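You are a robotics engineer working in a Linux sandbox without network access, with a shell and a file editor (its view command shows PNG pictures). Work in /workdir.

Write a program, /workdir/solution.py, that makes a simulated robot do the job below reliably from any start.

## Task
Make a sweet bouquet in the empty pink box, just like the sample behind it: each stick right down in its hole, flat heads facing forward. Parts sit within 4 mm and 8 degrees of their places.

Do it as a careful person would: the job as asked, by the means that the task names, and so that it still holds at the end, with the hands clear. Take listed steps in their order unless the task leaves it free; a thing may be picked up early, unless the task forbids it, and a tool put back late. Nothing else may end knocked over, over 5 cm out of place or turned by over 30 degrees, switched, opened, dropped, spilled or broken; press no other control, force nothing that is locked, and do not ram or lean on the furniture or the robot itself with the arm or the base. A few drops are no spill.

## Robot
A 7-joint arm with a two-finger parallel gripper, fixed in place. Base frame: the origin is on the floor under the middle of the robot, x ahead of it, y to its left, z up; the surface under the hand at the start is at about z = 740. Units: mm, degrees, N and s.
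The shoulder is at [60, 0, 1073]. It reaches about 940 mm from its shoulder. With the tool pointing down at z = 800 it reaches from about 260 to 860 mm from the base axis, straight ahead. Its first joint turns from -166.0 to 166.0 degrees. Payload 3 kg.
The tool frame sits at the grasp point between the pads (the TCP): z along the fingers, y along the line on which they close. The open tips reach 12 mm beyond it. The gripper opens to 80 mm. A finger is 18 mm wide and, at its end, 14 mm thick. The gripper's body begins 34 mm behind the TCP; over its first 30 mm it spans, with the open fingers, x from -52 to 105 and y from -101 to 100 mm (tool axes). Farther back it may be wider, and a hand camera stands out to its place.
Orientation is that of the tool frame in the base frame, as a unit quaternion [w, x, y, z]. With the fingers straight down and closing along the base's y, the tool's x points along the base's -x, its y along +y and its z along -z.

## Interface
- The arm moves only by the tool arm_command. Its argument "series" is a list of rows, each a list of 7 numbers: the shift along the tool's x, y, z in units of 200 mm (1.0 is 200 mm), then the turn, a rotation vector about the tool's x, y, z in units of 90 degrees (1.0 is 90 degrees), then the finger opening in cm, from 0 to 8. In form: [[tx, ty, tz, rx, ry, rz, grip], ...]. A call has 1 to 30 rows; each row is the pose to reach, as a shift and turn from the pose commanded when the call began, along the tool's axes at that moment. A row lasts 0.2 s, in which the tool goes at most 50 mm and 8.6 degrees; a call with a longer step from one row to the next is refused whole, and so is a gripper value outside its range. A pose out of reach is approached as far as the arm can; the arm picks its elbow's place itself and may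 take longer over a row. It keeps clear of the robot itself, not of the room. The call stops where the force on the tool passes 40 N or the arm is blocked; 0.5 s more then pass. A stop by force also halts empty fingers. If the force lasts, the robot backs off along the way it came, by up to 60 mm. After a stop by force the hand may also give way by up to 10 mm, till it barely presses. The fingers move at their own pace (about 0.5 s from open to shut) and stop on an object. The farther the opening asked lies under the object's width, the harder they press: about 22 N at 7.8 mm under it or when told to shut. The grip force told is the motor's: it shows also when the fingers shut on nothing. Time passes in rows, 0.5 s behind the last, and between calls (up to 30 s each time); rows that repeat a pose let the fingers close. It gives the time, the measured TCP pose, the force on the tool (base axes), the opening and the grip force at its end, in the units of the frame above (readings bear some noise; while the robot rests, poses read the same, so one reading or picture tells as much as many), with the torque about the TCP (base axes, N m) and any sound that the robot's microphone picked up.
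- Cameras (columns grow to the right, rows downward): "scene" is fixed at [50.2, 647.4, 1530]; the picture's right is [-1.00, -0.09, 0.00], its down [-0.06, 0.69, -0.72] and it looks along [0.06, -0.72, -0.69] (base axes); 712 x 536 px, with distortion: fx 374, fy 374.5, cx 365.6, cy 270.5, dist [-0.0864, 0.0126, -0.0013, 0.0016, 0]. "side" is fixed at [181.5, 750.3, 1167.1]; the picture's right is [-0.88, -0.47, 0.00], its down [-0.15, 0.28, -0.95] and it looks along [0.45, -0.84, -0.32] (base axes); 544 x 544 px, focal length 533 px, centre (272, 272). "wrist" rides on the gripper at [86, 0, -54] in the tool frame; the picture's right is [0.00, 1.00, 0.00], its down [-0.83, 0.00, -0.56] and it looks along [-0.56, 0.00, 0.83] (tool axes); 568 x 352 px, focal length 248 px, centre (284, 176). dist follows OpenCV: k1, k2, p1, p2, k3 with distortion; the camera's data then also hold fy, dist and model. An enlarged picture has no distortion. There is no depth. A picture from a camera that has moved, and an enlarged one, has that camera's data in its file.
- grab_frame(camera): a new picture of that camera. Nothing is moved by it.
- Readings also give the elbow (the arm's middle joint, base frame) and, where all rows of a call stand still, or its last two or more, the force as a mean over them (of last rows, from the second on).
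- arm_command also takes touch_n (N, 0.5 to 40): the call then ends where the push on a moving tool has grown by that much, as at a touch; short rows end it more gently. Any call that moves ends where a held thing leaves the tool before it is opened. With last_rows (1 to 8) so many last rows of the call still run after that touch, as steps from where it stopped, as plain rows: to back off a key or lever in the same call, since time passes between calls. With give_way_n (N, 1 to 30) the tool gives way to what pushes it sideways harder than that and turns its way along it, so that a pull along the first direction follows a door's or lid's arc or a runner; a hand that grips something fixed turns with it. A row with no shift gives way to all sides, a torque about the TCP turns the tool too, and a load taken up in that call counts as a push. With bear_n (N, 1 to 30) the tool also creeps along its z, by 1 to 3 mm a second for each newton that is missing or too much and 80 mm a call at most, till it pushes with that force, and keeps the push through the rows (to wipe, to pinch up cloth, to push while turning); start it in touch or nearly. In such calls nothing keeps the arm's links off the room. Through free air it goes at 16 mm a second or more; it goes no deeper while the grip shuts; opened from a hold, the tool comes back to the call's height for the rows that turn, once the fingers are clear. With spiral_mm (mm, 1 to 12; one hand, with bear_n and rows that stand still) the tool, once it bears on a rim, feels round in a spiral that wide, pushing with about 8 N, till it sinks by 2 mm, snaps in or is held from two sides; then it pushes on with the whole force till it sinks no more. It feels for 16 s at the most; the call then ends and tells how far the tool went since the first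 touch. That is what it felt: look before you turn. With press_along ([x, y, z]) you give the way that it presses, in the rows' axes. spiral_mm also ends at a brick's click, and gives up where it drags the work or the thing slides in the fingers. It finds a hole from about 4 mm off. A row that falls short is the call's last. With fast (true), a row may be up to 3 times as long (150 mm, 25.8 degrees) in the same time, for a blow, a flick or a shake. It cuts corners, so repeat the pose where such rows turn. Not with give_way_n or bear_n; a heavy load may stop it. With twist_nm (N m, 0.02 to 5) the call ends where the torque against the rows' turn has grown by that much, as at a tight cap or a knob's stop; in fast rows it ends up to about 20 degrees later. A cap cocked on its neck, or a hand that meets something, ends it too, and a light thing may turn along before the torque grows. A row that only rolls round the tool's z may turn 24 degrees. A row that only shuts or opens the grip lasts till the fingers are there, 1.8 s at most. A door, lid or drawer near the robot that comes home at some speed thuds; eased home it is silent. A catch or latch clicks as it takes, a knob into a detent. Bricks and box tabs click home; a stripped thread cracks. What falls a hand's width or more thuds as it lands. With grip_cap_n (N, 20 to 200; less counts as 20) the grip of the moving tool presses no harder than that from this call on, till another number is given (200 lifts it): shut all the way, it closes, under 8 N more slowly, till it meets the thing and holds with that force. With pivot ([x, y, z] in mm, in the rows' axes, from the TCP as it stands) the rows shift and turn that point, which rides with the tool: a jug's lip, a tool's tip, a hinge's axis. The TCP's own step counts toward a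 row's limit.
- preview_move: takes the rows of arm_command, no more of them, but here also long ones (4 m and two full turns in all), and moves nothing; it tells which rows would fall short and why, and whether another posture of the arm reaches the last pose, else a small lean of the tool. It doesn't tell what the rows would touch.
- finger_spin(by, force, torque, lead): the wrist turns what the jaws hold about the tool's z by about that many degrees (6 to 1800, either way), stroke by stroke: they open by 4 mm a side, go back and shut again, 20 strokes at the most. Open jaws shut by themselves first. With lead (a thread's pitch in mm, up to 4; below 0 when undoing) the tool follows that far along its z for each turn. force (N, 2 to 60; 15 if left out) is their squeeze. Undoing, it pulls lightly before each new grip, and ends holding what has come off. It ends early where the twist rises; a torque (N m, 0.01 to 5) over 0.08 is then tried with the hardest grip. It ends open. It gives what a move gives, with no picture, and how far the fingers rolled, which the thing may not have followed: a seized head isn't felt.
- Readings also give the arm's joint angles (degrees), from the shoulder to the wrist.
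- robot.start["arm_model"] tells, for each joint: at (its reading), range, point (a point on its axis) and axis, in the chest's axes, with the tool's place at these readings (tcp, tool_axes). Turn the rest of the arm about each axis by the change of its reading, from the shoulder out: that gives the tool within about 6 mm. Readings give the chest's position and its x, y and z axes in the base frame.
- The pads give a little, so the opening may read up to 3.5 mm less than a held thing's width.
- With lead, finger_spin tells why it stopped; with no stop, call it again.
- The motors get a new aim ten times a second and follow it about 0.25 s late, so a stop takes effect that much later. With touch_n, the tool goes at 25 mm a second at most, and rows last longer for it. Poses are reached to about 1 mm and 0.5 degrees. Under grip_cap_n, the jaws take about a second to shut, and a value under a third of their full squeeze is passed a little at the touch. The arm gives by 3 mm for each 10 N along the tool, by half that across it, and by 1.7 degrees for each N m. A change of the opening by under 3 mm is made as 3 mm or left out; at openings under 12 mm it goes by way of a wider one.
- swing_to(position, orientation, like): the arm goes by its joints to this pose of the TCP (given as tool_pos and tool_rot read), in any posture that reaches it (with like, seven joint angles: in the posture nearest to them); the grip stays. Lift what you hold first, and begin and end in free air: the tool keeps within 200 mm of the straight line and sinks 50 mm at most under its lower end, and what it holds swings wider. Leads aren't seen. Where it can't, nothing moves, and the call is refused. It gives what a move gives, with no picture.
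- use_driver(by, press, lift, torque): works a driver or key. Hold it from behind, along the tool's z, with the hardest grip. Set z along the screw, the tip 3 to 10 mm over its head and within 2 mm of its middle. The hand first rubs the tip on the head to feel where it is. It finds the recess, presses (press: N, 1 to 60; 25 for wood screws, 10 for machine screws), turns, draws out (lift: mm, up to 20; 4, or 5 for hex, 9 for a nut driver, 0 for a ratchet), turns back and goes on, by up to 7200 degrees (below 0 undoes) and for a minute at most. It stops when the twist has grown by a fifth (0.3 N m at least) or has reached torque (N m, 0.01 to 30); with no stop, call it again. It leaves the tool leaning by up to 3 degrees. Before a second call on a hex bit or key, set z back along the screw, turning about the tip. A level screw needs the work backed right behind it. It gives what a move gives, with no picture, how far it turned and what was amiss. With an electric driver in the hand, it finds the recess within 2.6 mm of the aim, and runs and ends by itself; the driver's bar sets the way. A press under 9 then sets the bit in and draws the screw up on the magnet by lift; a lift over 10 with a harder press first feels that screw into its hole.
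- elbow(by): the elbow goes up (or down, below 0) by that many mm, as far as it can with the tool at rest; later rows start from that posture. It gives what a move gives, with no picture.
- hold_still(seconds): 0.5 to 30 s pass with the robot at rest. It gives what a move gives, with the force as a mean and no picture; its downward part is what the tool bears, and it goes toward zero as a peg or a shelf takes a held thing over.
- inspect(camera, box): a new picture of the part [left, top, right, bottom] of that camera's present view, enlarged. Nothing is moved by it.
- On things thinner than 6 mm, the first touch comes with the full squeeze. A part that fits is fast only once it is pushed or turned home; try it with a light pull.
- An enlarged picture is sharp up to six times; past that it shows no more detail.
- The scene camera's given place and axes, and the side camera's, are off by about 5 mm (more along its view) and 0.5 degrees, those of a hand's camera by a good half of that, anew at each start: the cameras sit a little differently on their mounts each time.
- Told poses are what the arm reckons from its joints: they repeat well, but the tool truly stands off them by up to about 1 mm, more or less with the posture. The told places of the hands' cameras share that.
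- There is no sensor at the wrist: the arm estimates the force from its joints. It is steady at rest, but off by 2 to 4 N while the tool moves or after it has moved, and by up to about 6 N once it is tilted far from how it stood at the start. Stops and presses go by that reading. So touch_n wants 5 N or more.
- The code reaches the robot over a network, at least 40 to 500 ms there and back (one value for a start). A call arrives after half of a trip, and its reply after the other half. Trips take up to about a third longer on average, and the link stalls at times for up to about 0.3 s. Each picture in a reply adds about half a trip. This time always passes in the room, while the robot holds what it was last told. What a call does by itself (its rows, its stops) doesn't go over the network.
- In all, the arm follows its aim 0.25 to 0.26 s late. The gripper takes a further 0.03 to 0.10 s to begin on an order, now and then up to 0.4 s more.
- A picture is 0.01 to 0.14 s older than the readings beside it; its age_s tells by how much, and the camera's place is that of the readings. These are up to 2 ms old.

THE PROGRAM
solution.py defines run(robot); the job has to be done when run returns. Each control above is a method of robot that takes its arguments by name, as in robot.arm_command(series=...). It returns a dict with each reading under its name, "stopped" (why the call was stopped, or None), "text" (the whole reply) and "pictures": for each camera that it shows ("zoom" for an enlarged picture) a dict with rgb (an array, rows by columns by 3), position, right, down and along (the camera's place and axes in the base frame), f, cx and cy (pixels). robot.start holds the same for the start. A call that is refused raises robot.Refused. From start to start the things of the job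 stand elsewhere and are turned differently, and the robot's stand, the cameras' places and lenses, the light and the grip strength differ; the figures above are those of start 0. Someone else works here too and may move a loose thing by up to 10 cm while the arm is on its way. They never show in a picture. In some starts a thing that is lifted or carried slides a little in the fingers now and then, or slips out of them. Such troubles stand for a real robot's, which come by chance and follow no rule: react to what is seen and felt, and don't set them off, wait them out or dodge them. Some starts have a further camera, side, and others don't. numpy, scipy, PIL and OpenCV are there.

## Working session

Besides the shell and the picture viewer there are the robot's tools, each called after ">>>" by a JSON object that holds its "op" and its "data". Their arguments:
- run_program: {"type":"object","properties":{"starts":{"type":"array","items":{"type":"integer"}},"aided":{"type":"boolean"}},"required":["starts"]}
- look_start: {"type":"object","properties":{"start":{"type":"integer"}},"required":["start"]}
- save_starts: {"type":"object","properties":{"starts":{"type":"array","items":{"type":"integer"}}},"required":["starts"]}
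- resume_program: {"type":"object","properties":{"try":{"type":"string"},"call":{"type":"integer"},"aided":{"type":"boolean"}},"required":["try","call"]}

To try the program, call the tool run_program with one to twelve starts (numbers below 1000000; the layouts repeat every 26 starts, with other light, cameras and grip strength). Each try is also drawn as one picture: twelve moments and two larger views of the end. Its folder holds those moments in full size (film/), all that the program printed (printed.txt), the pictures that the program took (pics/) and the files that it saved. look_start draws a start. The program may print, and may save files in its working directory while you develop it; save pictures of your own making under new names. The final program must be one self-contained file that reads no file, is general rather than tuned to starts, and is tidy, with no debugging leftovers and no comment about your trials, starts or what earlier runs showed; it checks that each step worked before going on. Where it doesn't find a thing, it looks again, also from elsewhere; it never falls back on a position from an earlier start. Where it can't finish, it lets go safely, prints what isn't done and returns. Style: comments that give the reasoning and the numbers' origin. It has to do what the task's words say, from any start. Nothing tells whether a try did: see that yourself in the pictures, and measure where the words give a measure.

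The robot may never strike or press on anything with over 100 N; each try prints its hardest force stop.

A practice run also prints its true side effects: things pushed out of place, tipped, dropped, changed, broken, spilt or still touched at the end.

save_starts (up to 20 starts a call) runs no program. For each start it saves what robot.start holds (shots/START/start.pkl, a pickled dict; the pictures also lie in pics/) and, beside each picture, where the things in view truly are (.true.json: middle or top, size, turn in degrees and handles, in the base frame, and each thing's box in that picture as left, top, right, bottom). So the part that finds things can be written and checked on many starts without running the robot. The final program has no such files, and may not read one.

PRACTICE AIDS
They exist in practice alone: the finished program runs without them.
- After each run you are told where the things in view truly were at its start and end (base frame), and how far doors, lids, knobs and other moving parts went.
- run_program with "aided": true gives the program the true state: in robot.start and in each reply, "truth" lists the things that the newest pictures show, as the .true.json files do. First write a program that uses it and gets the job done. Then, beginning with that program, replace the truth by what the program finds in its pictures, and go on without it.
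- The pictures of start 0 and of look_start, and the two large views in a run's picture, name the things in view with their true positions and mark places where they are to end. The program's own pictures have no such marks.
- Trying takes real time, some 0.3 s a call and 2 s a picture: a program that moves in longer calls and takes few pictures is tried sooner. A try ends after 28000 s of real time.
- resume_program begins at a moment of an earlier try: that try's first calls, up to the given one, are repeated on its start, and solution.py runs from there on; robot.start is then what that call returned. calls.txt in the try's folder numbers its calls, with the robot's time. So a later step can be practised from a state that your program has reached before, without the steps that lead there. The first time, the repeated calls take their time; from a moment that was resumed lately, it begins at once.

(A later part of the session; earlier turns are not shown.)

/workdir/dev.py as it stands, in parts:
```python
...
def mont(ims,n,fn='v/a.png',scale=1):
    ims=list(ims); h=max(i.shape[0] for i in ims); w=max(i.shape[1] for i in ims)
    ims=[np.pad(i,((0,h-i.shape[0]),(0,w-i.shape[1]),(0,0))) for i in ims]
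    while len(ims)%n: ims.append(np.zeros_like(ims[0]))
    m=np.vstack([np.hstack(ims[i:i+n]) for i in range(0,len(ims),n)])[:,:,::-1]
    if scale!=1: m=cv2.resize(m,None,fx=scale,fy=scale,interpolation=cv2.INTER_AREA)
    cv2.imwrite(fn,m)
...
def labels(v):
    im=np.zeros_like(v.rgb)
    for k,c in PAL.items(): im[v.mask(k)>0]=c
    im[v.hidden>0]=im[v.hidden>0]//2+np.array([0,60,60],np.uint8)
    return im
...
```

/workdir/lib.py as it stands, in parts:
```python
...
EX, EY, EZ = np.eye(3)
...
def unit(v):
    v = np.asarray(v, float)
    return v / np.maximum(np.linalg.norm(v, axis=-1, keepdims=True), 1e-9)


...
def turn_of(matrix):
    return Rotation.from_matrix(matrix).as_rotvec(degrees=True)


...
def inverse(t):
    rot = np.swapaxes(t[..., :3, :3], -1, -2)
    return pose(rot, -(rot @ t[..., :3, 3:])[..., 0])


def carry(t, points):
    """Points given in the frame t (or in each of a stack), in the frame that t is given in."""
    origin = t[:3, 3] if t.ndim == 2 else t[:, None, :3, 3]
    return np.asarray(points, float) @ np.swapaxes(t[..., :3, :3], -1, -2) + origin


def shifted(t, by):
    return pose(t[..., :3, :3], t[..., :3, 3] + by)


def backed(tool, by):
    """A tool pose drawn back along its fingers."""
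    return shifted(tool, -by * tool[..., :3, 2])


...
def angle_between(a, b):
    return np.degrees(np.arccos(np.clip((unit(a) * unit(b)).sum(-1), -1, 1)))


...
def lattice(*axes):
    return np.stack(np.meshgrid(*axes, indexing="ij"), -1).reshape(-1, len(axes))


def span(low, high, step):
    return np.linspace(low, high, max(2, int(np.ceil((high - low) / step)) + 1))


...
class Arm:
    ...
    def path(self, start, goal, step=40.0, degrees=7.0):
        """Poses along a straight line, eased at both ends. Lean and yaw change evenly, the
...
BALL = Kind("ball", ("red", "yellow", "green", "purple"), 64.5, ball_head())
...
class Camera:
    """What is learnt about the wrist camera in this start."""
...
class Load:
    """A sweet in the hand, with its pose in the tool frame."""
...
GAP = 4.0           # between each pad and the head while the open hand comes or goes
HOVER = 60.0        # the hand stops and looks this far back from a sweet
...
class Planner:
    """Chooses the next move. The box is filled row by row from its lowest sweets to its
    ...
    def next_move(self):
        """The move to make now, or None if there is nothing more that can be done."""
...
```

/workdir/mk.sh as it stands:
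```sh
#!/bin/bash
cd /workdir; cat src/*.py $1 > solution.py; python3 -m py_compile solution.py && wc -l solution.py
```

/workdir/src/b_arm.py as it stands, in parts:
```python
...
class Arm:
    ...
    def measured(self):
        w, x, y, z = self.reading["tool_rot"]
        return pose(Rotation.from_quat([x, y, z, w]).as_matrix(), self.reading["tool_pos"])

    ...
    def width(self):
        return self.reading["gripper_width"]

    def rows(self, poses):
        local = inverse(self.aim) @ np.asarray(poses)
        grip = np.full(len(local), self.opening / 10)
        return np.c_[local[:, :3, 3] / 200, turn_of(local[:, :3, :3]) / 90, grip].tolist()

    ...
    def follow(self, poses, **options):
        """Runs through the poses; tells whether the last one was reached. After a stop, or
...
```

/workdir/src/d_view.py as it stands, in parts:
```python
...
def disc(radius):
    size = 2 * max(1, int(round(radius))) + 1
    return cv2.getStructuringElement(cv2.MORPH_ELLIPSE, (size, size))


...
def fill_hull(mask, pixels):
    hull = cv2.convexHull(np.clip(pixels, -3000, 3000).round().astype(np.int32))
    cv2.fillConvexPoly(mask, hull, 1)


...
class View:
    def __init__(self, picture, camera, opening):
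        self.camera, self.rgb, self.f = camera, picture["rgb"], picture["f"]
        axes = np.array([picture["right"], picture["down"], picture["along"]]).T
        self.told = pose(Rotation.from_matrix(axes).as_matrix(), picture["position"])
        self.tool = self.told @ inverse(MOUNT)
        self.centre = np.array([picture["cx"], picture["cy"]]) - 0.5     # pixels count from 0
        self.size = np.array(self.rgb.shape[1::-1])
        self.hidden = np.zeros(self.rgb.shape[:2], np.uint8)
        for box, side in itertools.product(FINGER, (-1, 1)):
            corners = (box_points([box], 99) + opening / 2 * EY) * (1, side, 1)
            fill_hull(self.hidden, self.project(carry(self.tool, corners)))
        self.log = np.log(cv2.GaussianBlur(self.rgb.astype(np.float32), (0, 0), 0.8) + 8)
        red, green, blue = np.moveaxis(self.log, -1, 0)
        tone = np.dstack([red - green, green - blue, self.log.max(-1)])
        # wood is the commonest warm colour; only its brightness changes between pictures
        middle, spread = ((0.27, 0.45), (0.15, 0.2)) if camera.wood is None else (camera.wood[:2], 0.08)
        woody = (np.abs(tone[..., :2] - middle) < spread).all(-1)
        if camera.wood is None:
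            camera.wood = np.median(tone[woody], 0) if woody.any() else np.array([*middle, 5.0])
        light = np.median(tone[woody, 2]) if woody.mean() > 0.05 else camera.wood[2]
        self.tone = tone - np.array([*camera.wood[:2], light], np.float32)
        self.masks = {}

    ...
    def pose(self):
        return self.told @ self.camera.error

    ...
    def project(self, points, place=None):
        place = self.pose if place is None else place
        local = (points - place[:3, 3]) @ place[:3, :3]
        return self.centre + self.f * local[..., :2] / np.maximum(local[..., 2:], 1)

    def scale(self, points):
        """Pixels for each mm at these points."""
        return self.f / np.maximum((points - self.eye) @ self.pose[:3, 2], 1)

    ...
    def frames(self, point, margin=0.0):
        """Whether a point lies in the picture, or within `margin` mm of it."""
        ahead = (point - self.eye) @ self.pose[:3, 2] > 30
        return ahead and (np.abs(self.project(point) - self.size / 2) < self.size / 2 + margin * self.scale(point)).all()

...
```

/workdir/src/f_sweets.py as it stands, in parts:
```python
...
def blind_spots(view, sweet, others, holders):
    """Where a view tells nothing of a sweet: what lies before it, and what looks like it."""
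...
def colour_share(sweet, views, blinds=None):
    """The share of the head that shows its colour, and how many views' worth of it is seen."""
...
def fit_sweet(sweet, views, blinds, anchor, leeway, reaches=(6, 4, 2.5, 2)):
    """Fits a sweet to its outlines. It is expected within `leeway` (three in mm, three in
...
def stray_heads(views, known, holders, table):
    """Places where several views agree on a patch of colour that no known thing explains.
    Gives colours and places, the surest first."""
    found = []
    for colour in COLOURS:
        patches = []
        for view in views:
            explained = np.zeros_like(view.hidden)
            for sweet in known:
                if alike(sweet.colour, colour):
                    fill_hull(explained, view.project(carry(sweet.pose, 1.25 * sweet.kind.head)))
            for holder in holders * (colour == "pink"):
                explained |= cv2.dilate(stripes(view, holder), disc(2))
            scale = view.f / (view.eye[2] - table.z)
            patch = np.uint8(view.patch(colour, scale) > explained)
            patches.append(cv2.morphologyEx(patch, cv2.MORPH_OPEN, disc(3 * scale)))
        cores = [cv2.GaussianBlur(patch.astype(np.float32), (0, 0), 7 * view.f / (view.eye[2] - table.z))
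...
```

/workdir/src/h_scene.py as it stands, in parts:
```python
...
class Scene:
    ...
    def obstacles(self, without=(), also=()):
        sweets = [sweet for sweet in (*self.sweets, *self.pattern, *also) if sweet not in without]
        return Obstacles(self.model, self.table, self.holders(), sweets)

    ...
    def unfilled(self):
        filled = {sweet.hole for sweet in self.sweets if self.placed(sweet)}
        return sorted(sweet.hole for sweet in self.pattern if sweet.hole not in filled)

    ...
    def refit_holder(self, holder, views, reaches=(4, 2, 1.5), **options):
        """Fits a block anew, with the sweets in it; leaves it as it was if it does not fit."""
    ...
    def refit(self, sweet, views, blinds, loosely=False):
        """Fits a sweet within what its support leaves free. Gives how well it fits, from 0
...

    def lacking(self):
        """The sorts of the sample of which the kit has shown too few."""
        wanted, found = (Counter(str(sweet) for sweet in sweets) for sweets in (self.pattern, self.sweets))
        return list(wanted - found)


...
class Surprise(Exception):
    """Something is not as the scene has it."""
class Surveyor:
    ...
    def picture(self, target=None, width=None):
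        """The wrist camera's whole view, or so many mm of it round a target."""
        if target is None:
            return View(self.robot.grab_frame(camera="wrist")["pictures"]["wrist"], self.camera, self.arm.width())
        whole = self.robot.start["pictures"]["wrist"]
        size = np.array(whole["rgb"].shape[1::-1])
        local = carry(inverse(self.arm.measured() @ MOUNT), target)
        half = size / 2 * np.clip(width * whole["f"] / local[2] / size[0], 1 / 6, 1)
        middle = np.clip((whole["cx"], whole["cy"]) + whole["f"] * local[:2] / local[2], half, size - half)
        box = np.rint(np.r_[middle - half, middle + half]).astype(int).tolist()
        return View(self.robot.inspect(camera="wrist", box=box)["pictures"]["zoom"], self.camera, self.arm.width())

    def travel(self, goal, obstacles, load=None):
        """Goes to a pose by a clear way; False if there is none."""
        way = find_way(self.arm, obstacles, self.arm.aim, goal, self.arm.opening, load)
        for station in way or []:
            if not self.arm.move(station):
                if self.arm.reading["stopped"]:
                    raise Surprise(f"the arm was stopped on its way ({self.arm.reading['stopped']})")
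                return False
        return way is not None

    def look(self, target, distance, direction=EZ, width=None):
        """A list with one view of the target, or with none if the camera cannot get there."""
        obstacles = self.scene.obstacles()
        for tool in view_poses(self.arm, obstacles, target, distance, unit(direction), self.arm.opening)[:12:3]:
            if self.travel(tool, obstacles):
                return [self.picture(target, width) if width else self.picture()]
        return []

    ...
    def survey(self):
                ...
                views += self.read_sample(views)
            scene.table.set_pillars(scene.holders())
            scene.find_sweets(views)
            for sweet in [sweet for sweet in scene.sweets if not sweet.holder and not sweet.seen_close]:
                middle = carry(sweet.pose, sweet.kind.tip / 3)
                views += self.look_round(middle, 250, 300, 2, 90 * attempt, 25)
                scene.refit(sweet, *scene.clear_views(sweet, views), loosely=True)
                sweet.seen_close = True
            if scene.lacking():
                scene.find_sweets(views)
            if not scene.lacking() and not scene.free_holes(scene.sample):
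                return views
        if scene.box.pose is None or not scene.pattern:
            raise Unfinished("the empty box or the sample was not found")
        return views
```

View /workdir/v/a.png

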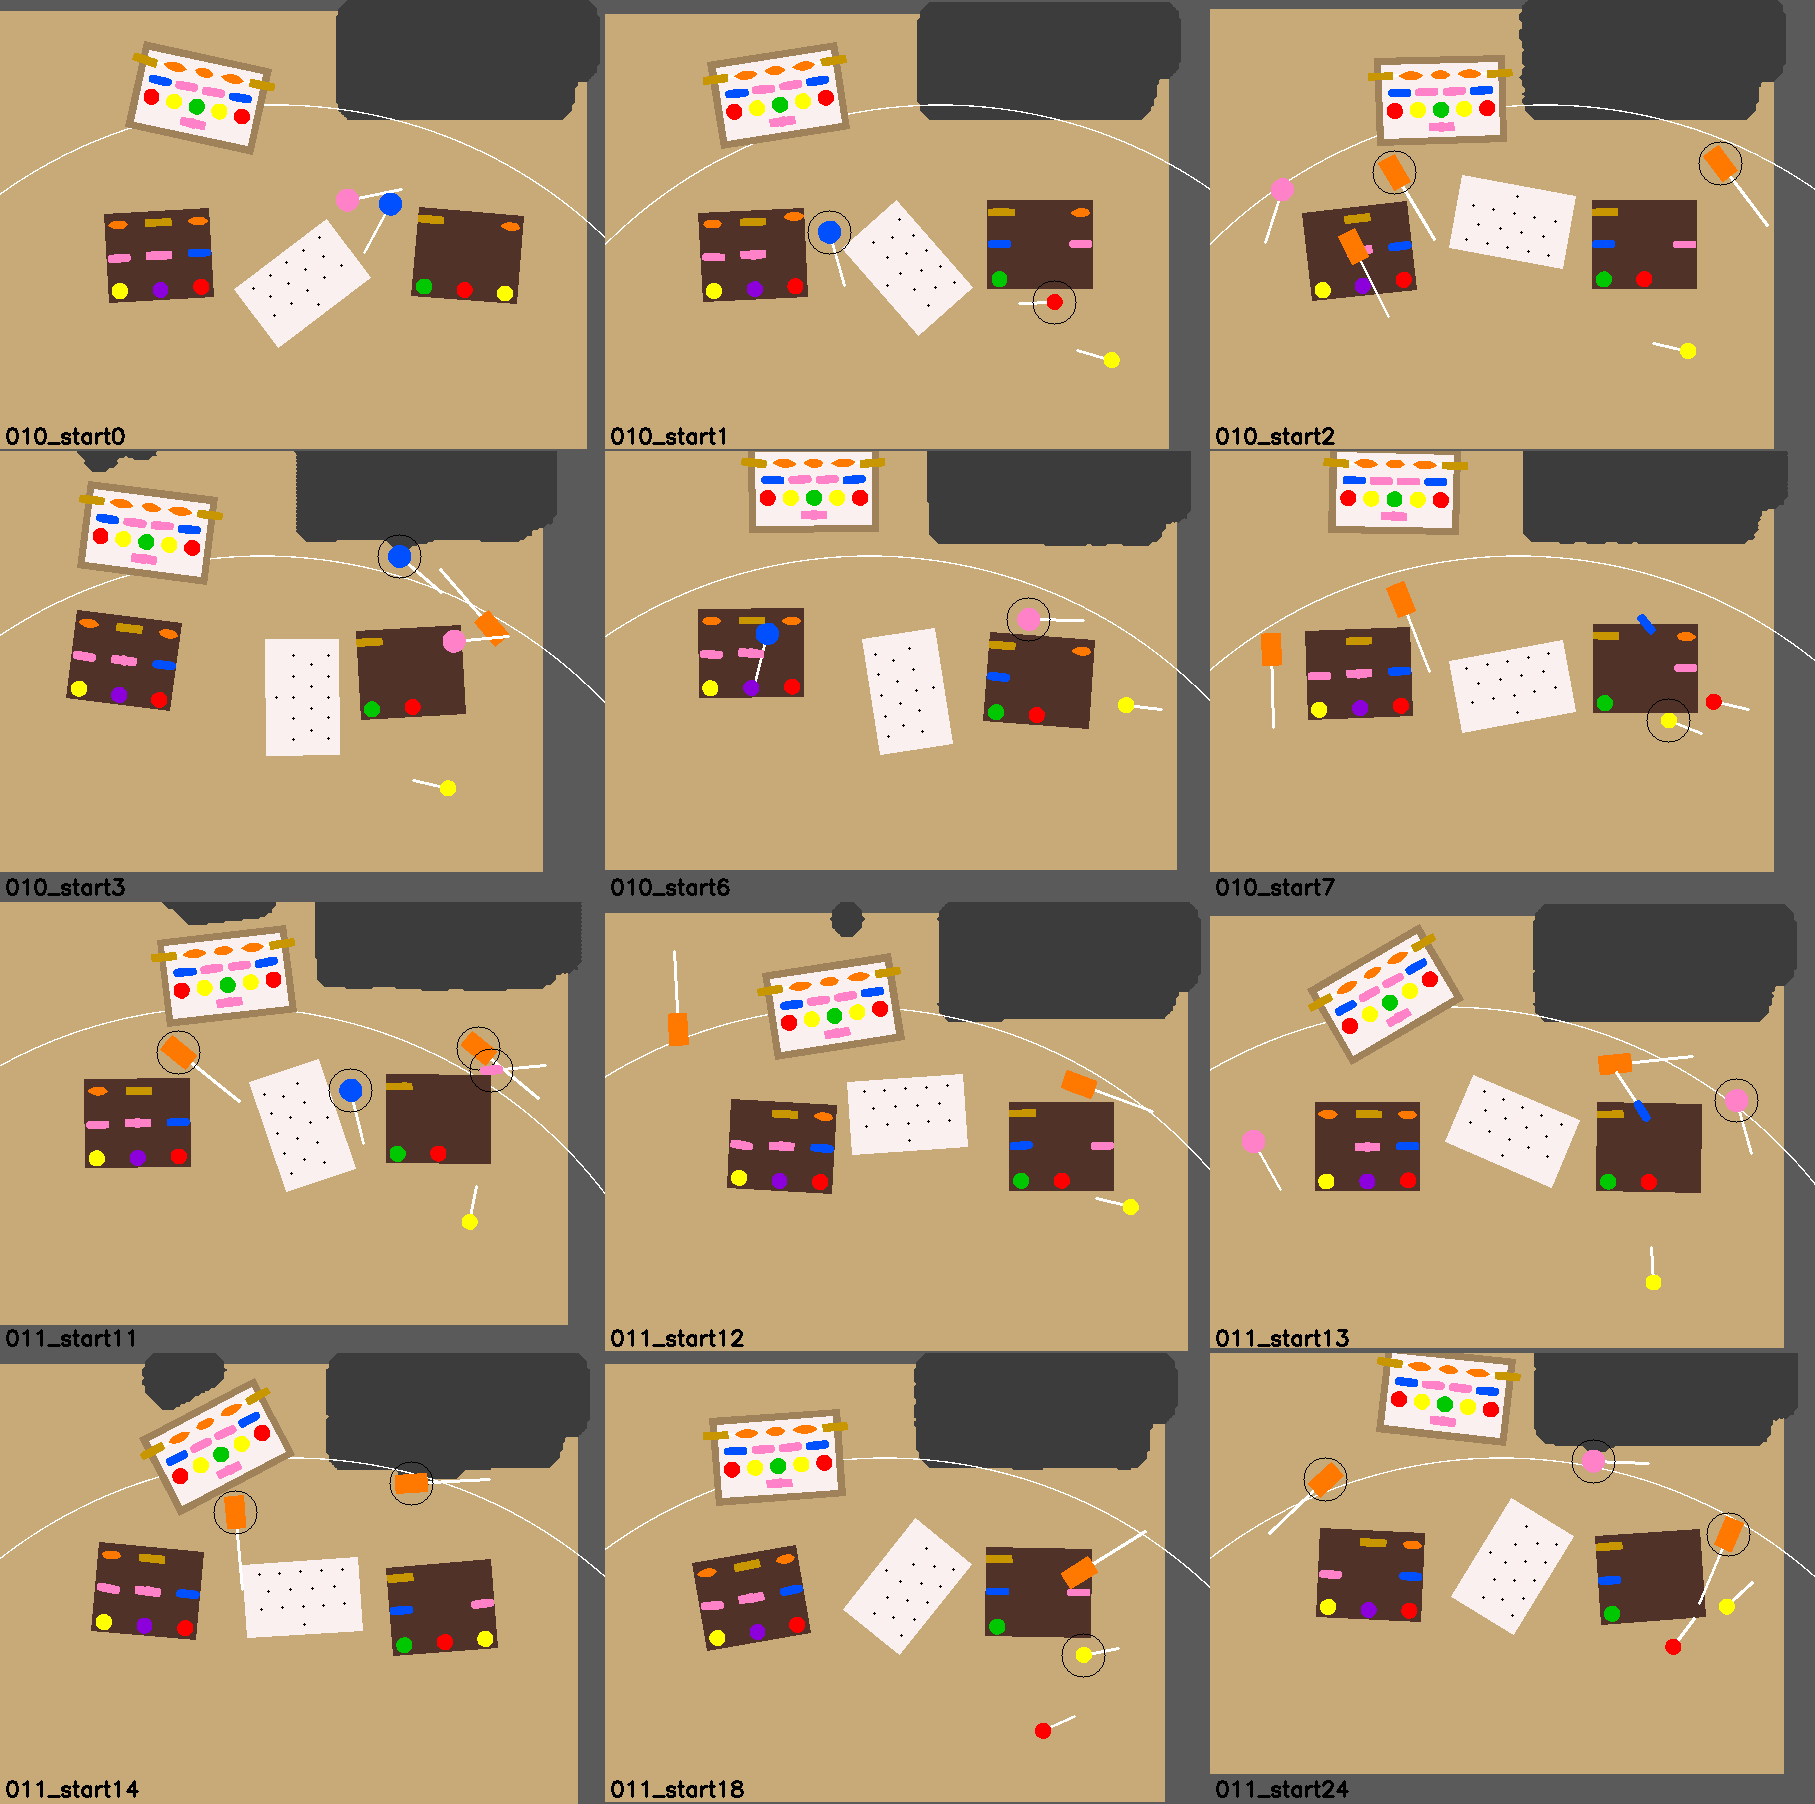

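```bash
cd /workdir
python3 - <<'E'
p='src/d_view.py'; s=open(p).read()
s=s.replace("    def __init__(self, picture, camera, opening):","    def __init__(self, picture, camera, opening, load=None):")
s=s.replace('''            fill_hull(self.hidden, self.project(carry(self.tool, corners)))
''','''            fill_hull(self.hidden, self.project(carry(self.tool, corners)))
        self.fingers = self.hidden.copy()
        if load:
            kind = load.sweet.kind
            for part in (1.2 * kind.head, lattice([-4, 4], [-4, 4], [0, -kind.reach - 3])):
                fill_hull(self.hidden, self.project(carry(self.tool @ load.grip, part)))
''')
open(p,'w').write(s)
p='src/f_sweets.py'; s=open(p).read()
s=s.replace("            explained = np.zeros_like(view.hidden)\n","            explained = view.hidden.copy()\n")
open(p,'w').write(s)
p='src/h_scene.py'; s=open(p).read()
s=s.replace('''["wrist"], self.camera, self.arm.width())
        whole''','''["wrist"], self.camera, self.arm.width(), self.arm.load)
        whole''')
s=s.replace('''["zoom"], self.camera, self.arm.width())''','''["zoom"], self.camera, self.arm.width(), self.arm.load)''')
s=s.replace("    def travel(self, goal, obstacles, load=None):","    def travel(self, goal, obstacles):")
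s=s.replace("goal, self.arm.opening, load)","goal, self.arm.span(), self.arm.load)")
s=s.replace("unit(direction), self.arm.opening)","unit(direction), self.arm.span())")
s=s.replace('''    def lacking(self):
        """The sorts of the sample of which the kit has shown too few."""
        wanted, found = (Counter(str(sweet) for sweet in sweets) for sweets in (self.pattern, self.sweets))
''','''    def lacking(self, load=None):
        """The sorts of the sample of which the kit has shown too few."""
        held = [load.sweet] if load else []
        wanted, found = (Counter(map(str, sweets)) for sweets in (self.pattern, self.sweets + held))
''')
s=s.replace("if scene.lacking():","if scene.lacking(self.arm.load):").replace("if not scene.lacking() and","if not scene.lacking(self.arm.load) and")
open(p,'w').write(s)
p='src/b_arm.py'; s=open(p).read()
s=s.replace('''    def rows(self, poses):''','''    def span(self):
        """How far apart the fingers are or are about to be."""
        return max(self.opening, self.width())

    def grip(self, opening):
        self.opening = min(opening, 80.0)
        self.follow([self.aim])

    def rows(self, poses):''')
open(p,'w').write(s)
E
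cat > src/j_work.py <<'E'


# ---------------------------------------------------------------- making the moves

TOUCH = 6.0         # N; the reading wanders by up to 4 N while the arm moves


def log(*words):  # DEV
    print(*[np.round(w, 1) if isinstance(w, (float, np.ndarray, np.floating)) else w for w in words])  # DEV


def difference(a, b):
    """How far two poses are apart, in mm and in degrees."""
    return np.linalg.norm((a - b)[:3, 3]), np.linalg.norm(turn_of(a[:3, :3].T @ b[:3, :3]))


class Worker(Surveyor):
    """Takes and places the sweets, and checks each step by eye and by touch."""

    def __init__(self, robot):
        super().__init__(robot)
        self.planner = Planner(self.arm, self.scene)

    def confirm(self, view, holder=None):
        """Holds a new view against the scene, and fits the block at hand anew."""
        scene = self.scene
        for sweet in scene.sweets:
            if view.frames(sweet.pose[:3, 3], -15) and view.scale(sweet.pose[:3, 3]) > 0.8:
                blind = blind_spots(view, sweet, scene.sweets + scene.pattern, scene.holders())
                share, seen = colour_share(sweet, [view], [blind])
                if seen > 0.6 and share < 0.25:
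                    raise Surprise(f"a {sweet} is no longer where it was")
        if holder:
            before = holder.pose  # DEV
            fits = scene.refit_holder(holder, [view])
            log("   holder", fits, (holder.pose - before)[:2, 3], difference(holder.pose, before)[1])  # DEV
            return fits

    def sight(self, sweet, view):
        """Fits a sweet anew to one view; tells how well, or None if it is hidden."""
        scene = self.scene
        return scene.refit(sweet, [view], [blind_spots(view, sweet, scene.sweets + scene.pattern, scene.holders())])

    def check_load(self, view):
        """Finds how the held sweet lies in the hand. The pads fix its place between them;
        it may have slid along them or turned, most easily about their line of closing."""
        arm, load = self.arm, self.arm.load
        sweet = load.sweet
        sweet.pose = view.tool @ load.grip
        anchor = pose(view.tool[:3, :3], sweet.pose[:3, 3])
        fit = fit_sweet(sweet, [view], [cv2.dilate(view.fingers, disc(3))], anchor, (2, 0.4, 2, 4, 6, 4))
        grip = inverse(view.tool) @ sweet.pose
        log("   load", np.array(fit) * 100, "head", (grip - load.grip)[:3, 3], "turn", turn_of(grip[:3, :3] @ load.grip[:3, :3].T),  # DEV
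            "tip", carry(grip, sweet.kind.tip) - carry(load.grip, sweet.kind.tip), "w", arm.width())  # DEV
        load.grip = grip

    def take(self, move):
        arm, scene, sweet = self.arm, self.scene, move.sweet
        arm.grip(move.width + 2 * GAP)
        if not self.travel(backed(sweet.pose @ move.hold, HOVER), scene.obstacles()):
            self.planner.failed.append(sweet.pose @ move.hold)
            raise Surprise(f"the hand did not get to a {sweet}")
        view, before = self.picture(), sweet.pose
        self.confirm(view, sweet.holder)
        quality = self.sight(sweet, view)
        log("   sight", quality and quality * 100, (sweet.pose - before)[:3, 3], difference(sweet.pose, before)[1])  # DEV
        if quality is not None and quality < 0.2:
            raise Surprise(f"a {sweet} is not as it was")
        tool = sweet.pose @ move.hold
        arm.move(backed(tool, HOVER))
        there = arm.move(tool, touch_n=TOUCH + 2)
        if not there and difference(arm.aim, tool)[0] > 2.5:
            log("   stop", arm.reading["stopped"], difference(arm.aim, tool)[0])  # DEV
            arm.move(backed(tool, HOVER))
            self.planner.failed.append(tool)
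            raise Surprise(f"the fingers met something on their way to a {sweet}")
        arm.grip(0)
        log("   shut", there, arm.width(), move.width, np.array(arm.reading["contact_force"]), (arm.measured() - tool)[:3, 3])  # DEV
        if abs(arm.width() - move.width + 1) > 5:
            arm.grip(max(arm.width(), move.width) + 2 * GAP)
            arm.move(backed(tool, HOVER))
            self.planner.failed.append(tool)
            raise Surprise(f"the fingers did not close on a {sweet} as they should")
        scene.sweets.remove(sweet)
        arm.load = Load(sweet, inverse(arm.measured()) @ sweet.pose)
        sweet.holder = sweet.hole = None
        if not arm.move(shifted(arm.aim, move.out), step=15):
            raise Surprise(f"a {sweet} did not come up ({arm.reading['stopped']})")
        self.check_load(self.picture())

    def put(self, move):
        arm, scene, spot, load = self.arm, self.scene, move.spot, self.arm.load
        sweet, holder = load.sweet, spot.holder
        if not self.travel(shifted(spot.pose, spot.out) @ inverse(load.grip), scene.obstacles()):
            raise Surprise(f"the hand did not get there with a {sweet}")
        seat, axis = spot.pose, unit(spot.out)
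        in_holder = holder and inverse(holder.pose) @ seat
        for attempt in range(4):
            view = self.picture()
            self.check_load(view)
            self.confirm(view, holder)
            seat = holder.pose @ in_holder if holder else seat
            arm.move(shifted(seat, spot.out) @ inverse(load.grip))
            arm.move(shifted(seat, -2.5 * axis) @ inverse(load.grip), touch_n=TOUCH)
            short = (arm.measured() @ load.grip - seat)[:3, 3] @ axis
            log("   down", short, arm.reading["stopped"], np.array(arm.reading["contact_force"]))  # DEV
            if short < 3:
                break
            arm.move(shifted(seat, spot.out) @ inverse(load.grip), step=15)
        else:
            raise Surprise(f"a {sweet} did not go into its hole")
        arm.load = None
        arm.grip(arm.width() + 2 * GAP + 2)
        sweet.pose, sweet.holder, sweet.hole = seat, holder, spot.hole
        scene.sweets.append(sweet)
        arm.move(backed(arm.aim, HOVER), step=15)
        quality = self.sight(sweet, self.picture())
        off = inverse(seat) @ sweet.pose
        log("   seat", quality and quality * 100, off[:3, 3], turn_of(off[:3, :3]))  # DEV
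        if holder is not scene.box:
            self.planner.detours[str(sweet)] += 1

    def work(self):
        self.survey()
        for _ in range(60):
            move = self.planner.next_move()
            if move is None:
                break
            log(describe(move))  # DEV
            if not self.arm.load:
                self.take(move)
            self.put(move)
E
cat > exp_work.py <<'E'

import pickle,time,traceback
def describe(m):
    t0=m.sweet.pose@m.hold; t1=m.spot.pose@m.hold
    c=np.abs(m.hold[:3,1]); fam='ball' if m.sweet.kind is BALL else 'face' if c[1]>.9 else 'long' if c[2]>.9 else 'edge'
    src='loose' if not m.sweet.holder else m.sweet.holder.name
    return f"{m.sweet} {src}->{m.spot.holder.name if m.spot.holder else 'table'} {m.spot.hole} {fam} tilt {angle_between(m.hold[:3,2],-EZ):.0f} lean {angle_between(t0[:3,2],-EZ):.0f},{angle_between(t1[:3,2],-EZ):.0f} cost {m.cost:.1f} pic {len(PICS)}"
PICS=[]
def dump(S,name,robot,pics):
    sc=S.scene
    def H(h): return None if h is None else sc.holders().index(h)
    pickle.dump(dict(start=robot.start,pics=pics,error=S.camera.error,wood=S.camera.wood,z=sc.table.z,edges=sc.table.edges,pillars=sc.table.pillars,
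        holders=[(h.name,h.pose) for h in sc.holders()],sweets=[(s.kind.name,s.colour,s.pose,H(s.holder),s.hole,s.quality) for s in sc.sweets+sc.pattern],aim=S.arm.aim,reading=S.arm.reading),open(name,'wb'))
def run(robot):
    import sys,io
    t0=time.time(); out=sys.stdout; sys.stdout=open('log.txt','w',buffering=1)
    S=Worker(robot); init=View.__init__
    def keep(self,picture,camera,opening,load=None):
        init(self,picture,camera,opening,load); PICS.append((picture,opening))
    View.__init__=keep
    survey=S.survey
    def first(*a,**k):
        r=survey(*a,**k)
        if not hasattr(S,'dumped'): S.dumped=1; dump(S,'world.pkl',robot,list(PICS))
        return r
    S.survey=first
    err=''
    try: S.work()
    except Exception as e: print(traceback.format_exc()); err=repr(e)
    sys.stdout=out
    print('t',round(time.time()-t0),'pics',len(PICS),'unfilled',S.scene.unfilled(),err)
    dump(S,'end.pkl',robot,PICS)
E
./mk.sh exp_work.py
```

```text
1986 solution.py
```

>>> {"op": "run_program", "data": {"starts": [0]}}

```text
start 0: the program ran to its end; ended at 450 s after 226 calls; force stops 0; side effects: none; picture: runs/012_start0/film.png
truly, at the start (base frame, mm): bouquet box middle [535.0, -48.0, 762.0], turned -53.0 degrees; ball lollipop middle [520.0, 284.0, 785.0], turned -87.0 degrees; ball lollipop middle [528.0, 136.0, 785.0], turned -87.0 degrees; swirl lollipop middle [581.0, 286.0, 806.0], turned -87.0 degrees; bow pick middle [586.0, 213.0, 774.0], turned -87.0 degrees; swirl lollipop middle [590.0, 139.0, 806.0], turned -87.0 degrees; toffee pick middle [642.0, 289.0, 831.0], turned -87.0 degrees; star pick middle [646.0, 215.0, 828.0], turned -87.0 degrees; toffee pick middle [649.0, 143.0, 831.0], turned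 -87.0 degrees; ball lollipop middle [530.0, -269.0, 785.0], turned -95.0 degrees; ball lollipop middle [523.0, -343.0, 785.0], turned -95.0 degrees; ball lollipop middle [517.0, -416.0, 785.0], turned -95.0 degrees; swirl lollipop middle [643.0, -189.0, 746.0], turned 62.0 degrees; swirl lollipop middle [694.0, -169.0, 746.0], turned -169.0 degrees; star pick middle [652.0, -281.0, 828.0], turned -95.0 degrees; toffee pick middle [639.0, -427.0, 831.0], turned -95.0 degrees
truly, at the end (base frame, mm): bouquet box middle [535.0, -48.0, 762.0], turned -53.0 degrees; ball lollipop middle [546.0, -90.0, 793.0], turned -178.0 degrees; ball lollipop middle [569.0, -121.0, 792.0], turned 159.0 degrees; swirl lollipop middle [562.0, -58.0, 815.0], turned -37.0 degrees; bow pick middle [585.0, 214.0, 774.0], turned -87.0 degrees; swirl lollipop middle [506.0, 16.0, 813.0], turned 130.0 degrees; toffee pick middle [642.0, 289.0, 831.0], turned -87.0 degrees; star pick middle [646.0, 215.0, 828.0], turned -87.0 degrees; toffee pick middle [649.0, 143.0, 831.0], turned -87.0 degrees; ball lollipop middle [523.0, -56.0, 794.0], turned 133.0 degrees; ball lollipop middle [475.0, 5.0, 792.0], turned 136.0 degrees; ball lollipop middle [499.0, -25.0, 793.0], turned 124.0 degrees; swirl lollipop middle [643.0, -189.0, 746.0], turned 62.0 degrees; swirl lollipop middle [534.0, -18.0, 815.0], turned -52.0 degrees; star pick middle [519.0, -414.0, 828.0], turned 26.0 degrees; toffee pick middle [639.0, -426.0, 831.0], turned -95.0 degrees
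t 392 pics 67 unfilled [0, 9, 10, 11, 12, 13, 14] Surprise('a blue swirl is not as it was')
```

```bash
cd /workdir && cat $(ls -d runs/* | tail -1)/log.txt
```

```text
green ball stand->box 3 ball tilt 0 lean 3,0 cost 0.0 pic 26
   holder True [0.7 0.4] 0.1
   sight 97.5 [ 0.5  0.  -0.2] 1.8
   shut True 25.7 27.1 [-1.5  0.5 -0.1] [-0.5  0.2 -0.3]
   load [ 48.  130.8] head [-0.2  0.   0.1] turn [-1.5  1.6  0. ] tip [ 1.6  1.7 -0. ] w 25.7
   load [48.  61.5] head [-0.3  0.   0.3] turn [ 0.1  0.3 -0. ] tip [ 0.  -0.1  0.3] w 25.7
   holder True [0.1 0. ] 0.1
   down -0.9 stopped in row 4: the force on the tool changed by as much as was asked; the commanded pose now lies on the row's line, as far along as the tool got [-1.3  1.1  0.4]
   seat 95.0 [-1.3  2.  -0.5] [-1.8 -1.   7.5]
red ball stand->box 1 ball tilt 0 lean 2,14 cost 0.0 pic 30
   holder True [-0.2 -0.1] 0.0
   sight 62.4 [ 0.6 -0.7 -0.2] 2.1
   shut True 25.7 27.1 [-2.  -0.2 -0.3] [-1.3  0.7 -0.6]
   load [ 20.8 130.8] head [0.1 0.  0.4] turn [-1.6  0.5 -0. ] tip [0.6 1.8 0.4] w 25.7
   load [ 20.  130.8] head [ 0.  -0.   0.4] turn [-0.1  0.1  0. ] tip [0.2 0.1 0.4] w 25.7
   holder True [-0.2  0.2] 0.0
   down -2.3 None [-1.   1.5 -0.1]
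   seat 65.0 [-1.1  0.8 -0.4] [-0.7 -1.  -4.3]
yellow ball stand->box 2 ball tilt 0 lean 3,7 cost 0.0 pic 34
   holder True [-0.1 -0.3] 0.1
   sight 79.6 [ 0.2 -0.8 -0.1] 4.3
   shut True 26.1 27.1 [-0.6  1.1  0.4] [-1.3  1.  -0.5]
   load [ 20. 100.] head [0.7 0.  1.3] turn [-2.1 -0.3 -0. ] tip [0.4 2.4 1.3] w 26.1
   load [48.  69.2] head [0.5 0.  1.1] turn [-0.4 -1.7  0. ] tip [-1.4  0.4  1.1] w 26.1
   holder True [-0.  -0.2] 0.0
   down -2.3 None [ 0.4  1.1 -0.4]
   seat 39.8 [-0.6  1.  -0.2] [-0.9 -0.5  4.8]
red ball stand->box 5 ball tilt 15 lean 16,7 cost 0.5 pic 38
   holder True [-0.8 -0.5] 0.0
   sight 54.7 [-0.7 -0.4 -0. ] 6.4
   shut True 26.4 27.1 [-2.5  1.1  1.8] [-0.4  0.3  0.3]
   load [ 53.8 128.6] head [ 1.4 -0.   2.3] turn [-0.3 -0.1  0.1] tip [1.3 0.3 2.4] w 26.4
   load [ 38.5 114.3] head [ 0.2 -0.   0.9] turn [-0.4 -1.7  0. ] tip [-1.7  0.5  1.4] w 26.4
   holder True [-0.3 -0.1] 0.0
   down -2.5 None [ 0.   1.4 -0.4]
   seat 95.0 [ 0.6 -0.5  0.2] [0.4 0.5 6.2]
yellow ball stand->box 4 ball tilt 15 lean 16,8 cost 0.5 pic 42
   holder True [-0.9  0.9] 0.0
   sight 52.0 [-0.4  0.1  0.1] 1.4
   shut True 26.4 27.1 [-1.6  1.8  0.2] [-0.3  0.6  0.6]
   load [  7.7 128.6] head [0.6 0.  0.9] turn [ 0.1  0.8 -0. ] tip [ 1.5 -0.1  0.6] w 26.4
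   load [ 34.6 121.4] head [ 0.9 -0.   1.8] turn [-0.2 -2.7 -0.1] tip [-2.1  0.2  2.5] w 26.4
   holder True [ 0.2 -0.1] 0.0
   down -2.6 None [-1.3  0.9 -1.4]
   seat 92.5 [-0.6 -0.9  0.4] [ 0.9 -0.5 -5.3]
blue swirl stand->box 6 edge tilt 15 lean 14,19 cost 2.0 pic 46
   holder True [ 0.  -0.9] 0.0
   sight 77.5 [ 0.  -1.5 -0.3] 3.5
   shut True 38.9 40.0 [-2.   2.2 -0.3] [-0.9  0.1  0.4]
   load [ 51.9 116.7] head [-0.4  0.   0.5] turn [-0.5  0.7  0. ] tip [0.7 0.8 0.2] w 38.9
   load [ 48.1 104.2] head [0.2 0.  1.8] turn [ 0.2 -0.8  0. ] tip [-1.1 -0.3  2.2] w 38.9
   holder True [0.5 0.3] 0.0
   down -2.0 None [-0.2 -0.1  0.2]
   seat 56.2 [-2.8 -0.5 -0.1] [ 0.2 -1.7  6.1]
pink swirl stand->box 8 edge tilt 15 lean 16,16 cost 2.0 pic 50
   holder True [1.1 0.7] 0.5
   sight 70.0 [ 0.9 -0.1 -0.1] 10.2
   shut True 38.9 40.0 [-2.6  1.5  1.1] [-0.5  0.3  0.8]
   load [ 61.5 116.7] head [ 0.1 -0.   1.3] turn [-0.1 -0.2  0.2] tip [-0.2  0.3  1.4] w 38.9
   load [ 70.4 116.7] head [-0.4 -0.   0.2] turn [0.2 2.1 0.1] tip [ 3.2 -0.4 -0.9] w 38.9
   holder True [ 0.2 -0.5] 0.1
   down -1.6 stopped in row 4: the force on the tool changed by as much as was asked; the commanded pose now lies on the row's line, as far along as the tool got [-2.   1.5  2.2]
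   seat 17.3 [-3.3  0.5 -0.3] [-0.2 -2.  -4.7]
pink swirl loose->stand 8 edge tilt 90 lean 0,90 cost 22.1 pic 54
   sight 67.5 [ 0.   1.2 -0. ] 0.1
   shut True 38.9 40.0 [-0.7  0.2 -0.6] [0.2 1.3 0.3]
   load [50.  87.5] head [ 0.5 -0.1  0.8] turn [0.8 0.3 0. ] tip [ 0.5 -0.   1.4] w 38.9
   load [ 62.1 100. ] head [ 0.6 -0.1  0.5] turn [0.3 0.7 0.2] tip [0.3 0.2 0.1] w 38.9
   holder False [0. 0.] 0.0
   down -1.3 stopped in row 4: the force on the tool changed by as much as was asked; the commanded pose now lies on the row's line, as far along as the tool got [-1.9  2.   1.9]
   seat 61.6 [0.6 1.7 0.4] [-1.   0.5  6.6]
pink swirl stand->box 7 face tilt 0 lean 1,4 cost 0.0 pic 58
   holder True [ 0.3 -0.1] 0.6
   sight 42.0 [-0.3  2.  -0.1] 5.0
   shut True 11.9 12.0 [-2.   0.4  0.9] [-0.9  0.8  0.1]
   load [18.8 90.5] head [ 0.3 -0.   0.6] turn [ 1.1 -0.1  0.1] tip [ 0.  -2.   0.6] w 11.9
   load [37.5 85.7] head [ 0.1 -0.   0.3] turn [-0.2 -0.1  0.4] tip [-0.1  0.3  0.3] w 11.9
   holder True [0.1 0.8] 0.0
   down -0.7 stopped in row 4: the force on the tool changed by as much as was asked; the commanded pose now lies on the row's line, as far along as the tool got [-1.4  1.1  0.3]
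   seat 57.7 [-0.9  2.3  0.1] [-1.5 -0.5  1.9]
gold star stand->stand 6 face tilt 0 lean 1,0 cost 6.0 pic 62
   holder True [0.1 0.3] 0.3
   sight 81.4 [-0.   0.3 -0. ] 1.0
   shut True 11.9 12.0 [-0.8  0.8 -0.1] [-0.1  0.6 -1.1]
   load [72.7 81.8] head [ 0.3 -0.   0.6] turn [ 0.2 -0.2 -0.1] tip [-0.  -0.5  0.6] w 11.9
   load [ 72.7 106.1] head [0.  0.  0.2] turn [0.1 1.3 0.1] tip [ 3.1 -0.3  0.2] w 11.9
   holder True [-2.3  0.4] 0.7
   down -0.8 stopped in row 4: the force on the tool changed by as much as was asked; the commanded pose now lies on the row's line, as far along as the tool got [-0.6  0.9 -0.8]
   seat 88.2 [-1.5 -3.6 -0.2] [ 1.5 -0.6 -0.3]
blue swirl loose->stand 2 edge tilt 76 lean 15,76 cost 19.6 pic 66
   sight 6.7 [-0.2  1.9 -0. ] 0.7
Traceback (most recent call last):
  File "solution.py", line 1982, in run
    try: S.work()
         ~~~~~~^^
  File "solution.py", line 1953, in work
    self.take(move)
    ~~~~~~~~~^^^^^^
  File "solution.py", line 1890, in take
    raise Surprise(f"a {sweet} is not as it was")
<run_path>.Surprise: a blue swirl is not as it was
```

```bash
cd /workdir
python3 - <<'E'
import sys; sys.path.insert(0,'/workdir')
from dev import *
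W=pickle.load(open('runs/012_start0/end.pkl','rb')); cam=Camera(); cam.wood=W['wood']; cam.error=W['error']; print(cam.error[:3,3],turn_of(cam.error[:3,:3]))
vs=[View(W['pics'][i][0],cam,W['pics'][i][1]) for i in (42,44,50,52,53,60,56,66)]
mont([x for v in vs for x in (v.rgb,labels(v))],4,scale=0.85)
E
```

```text
[-1.   0.6 -0.2] [-0.1  0.2  0.2]
```

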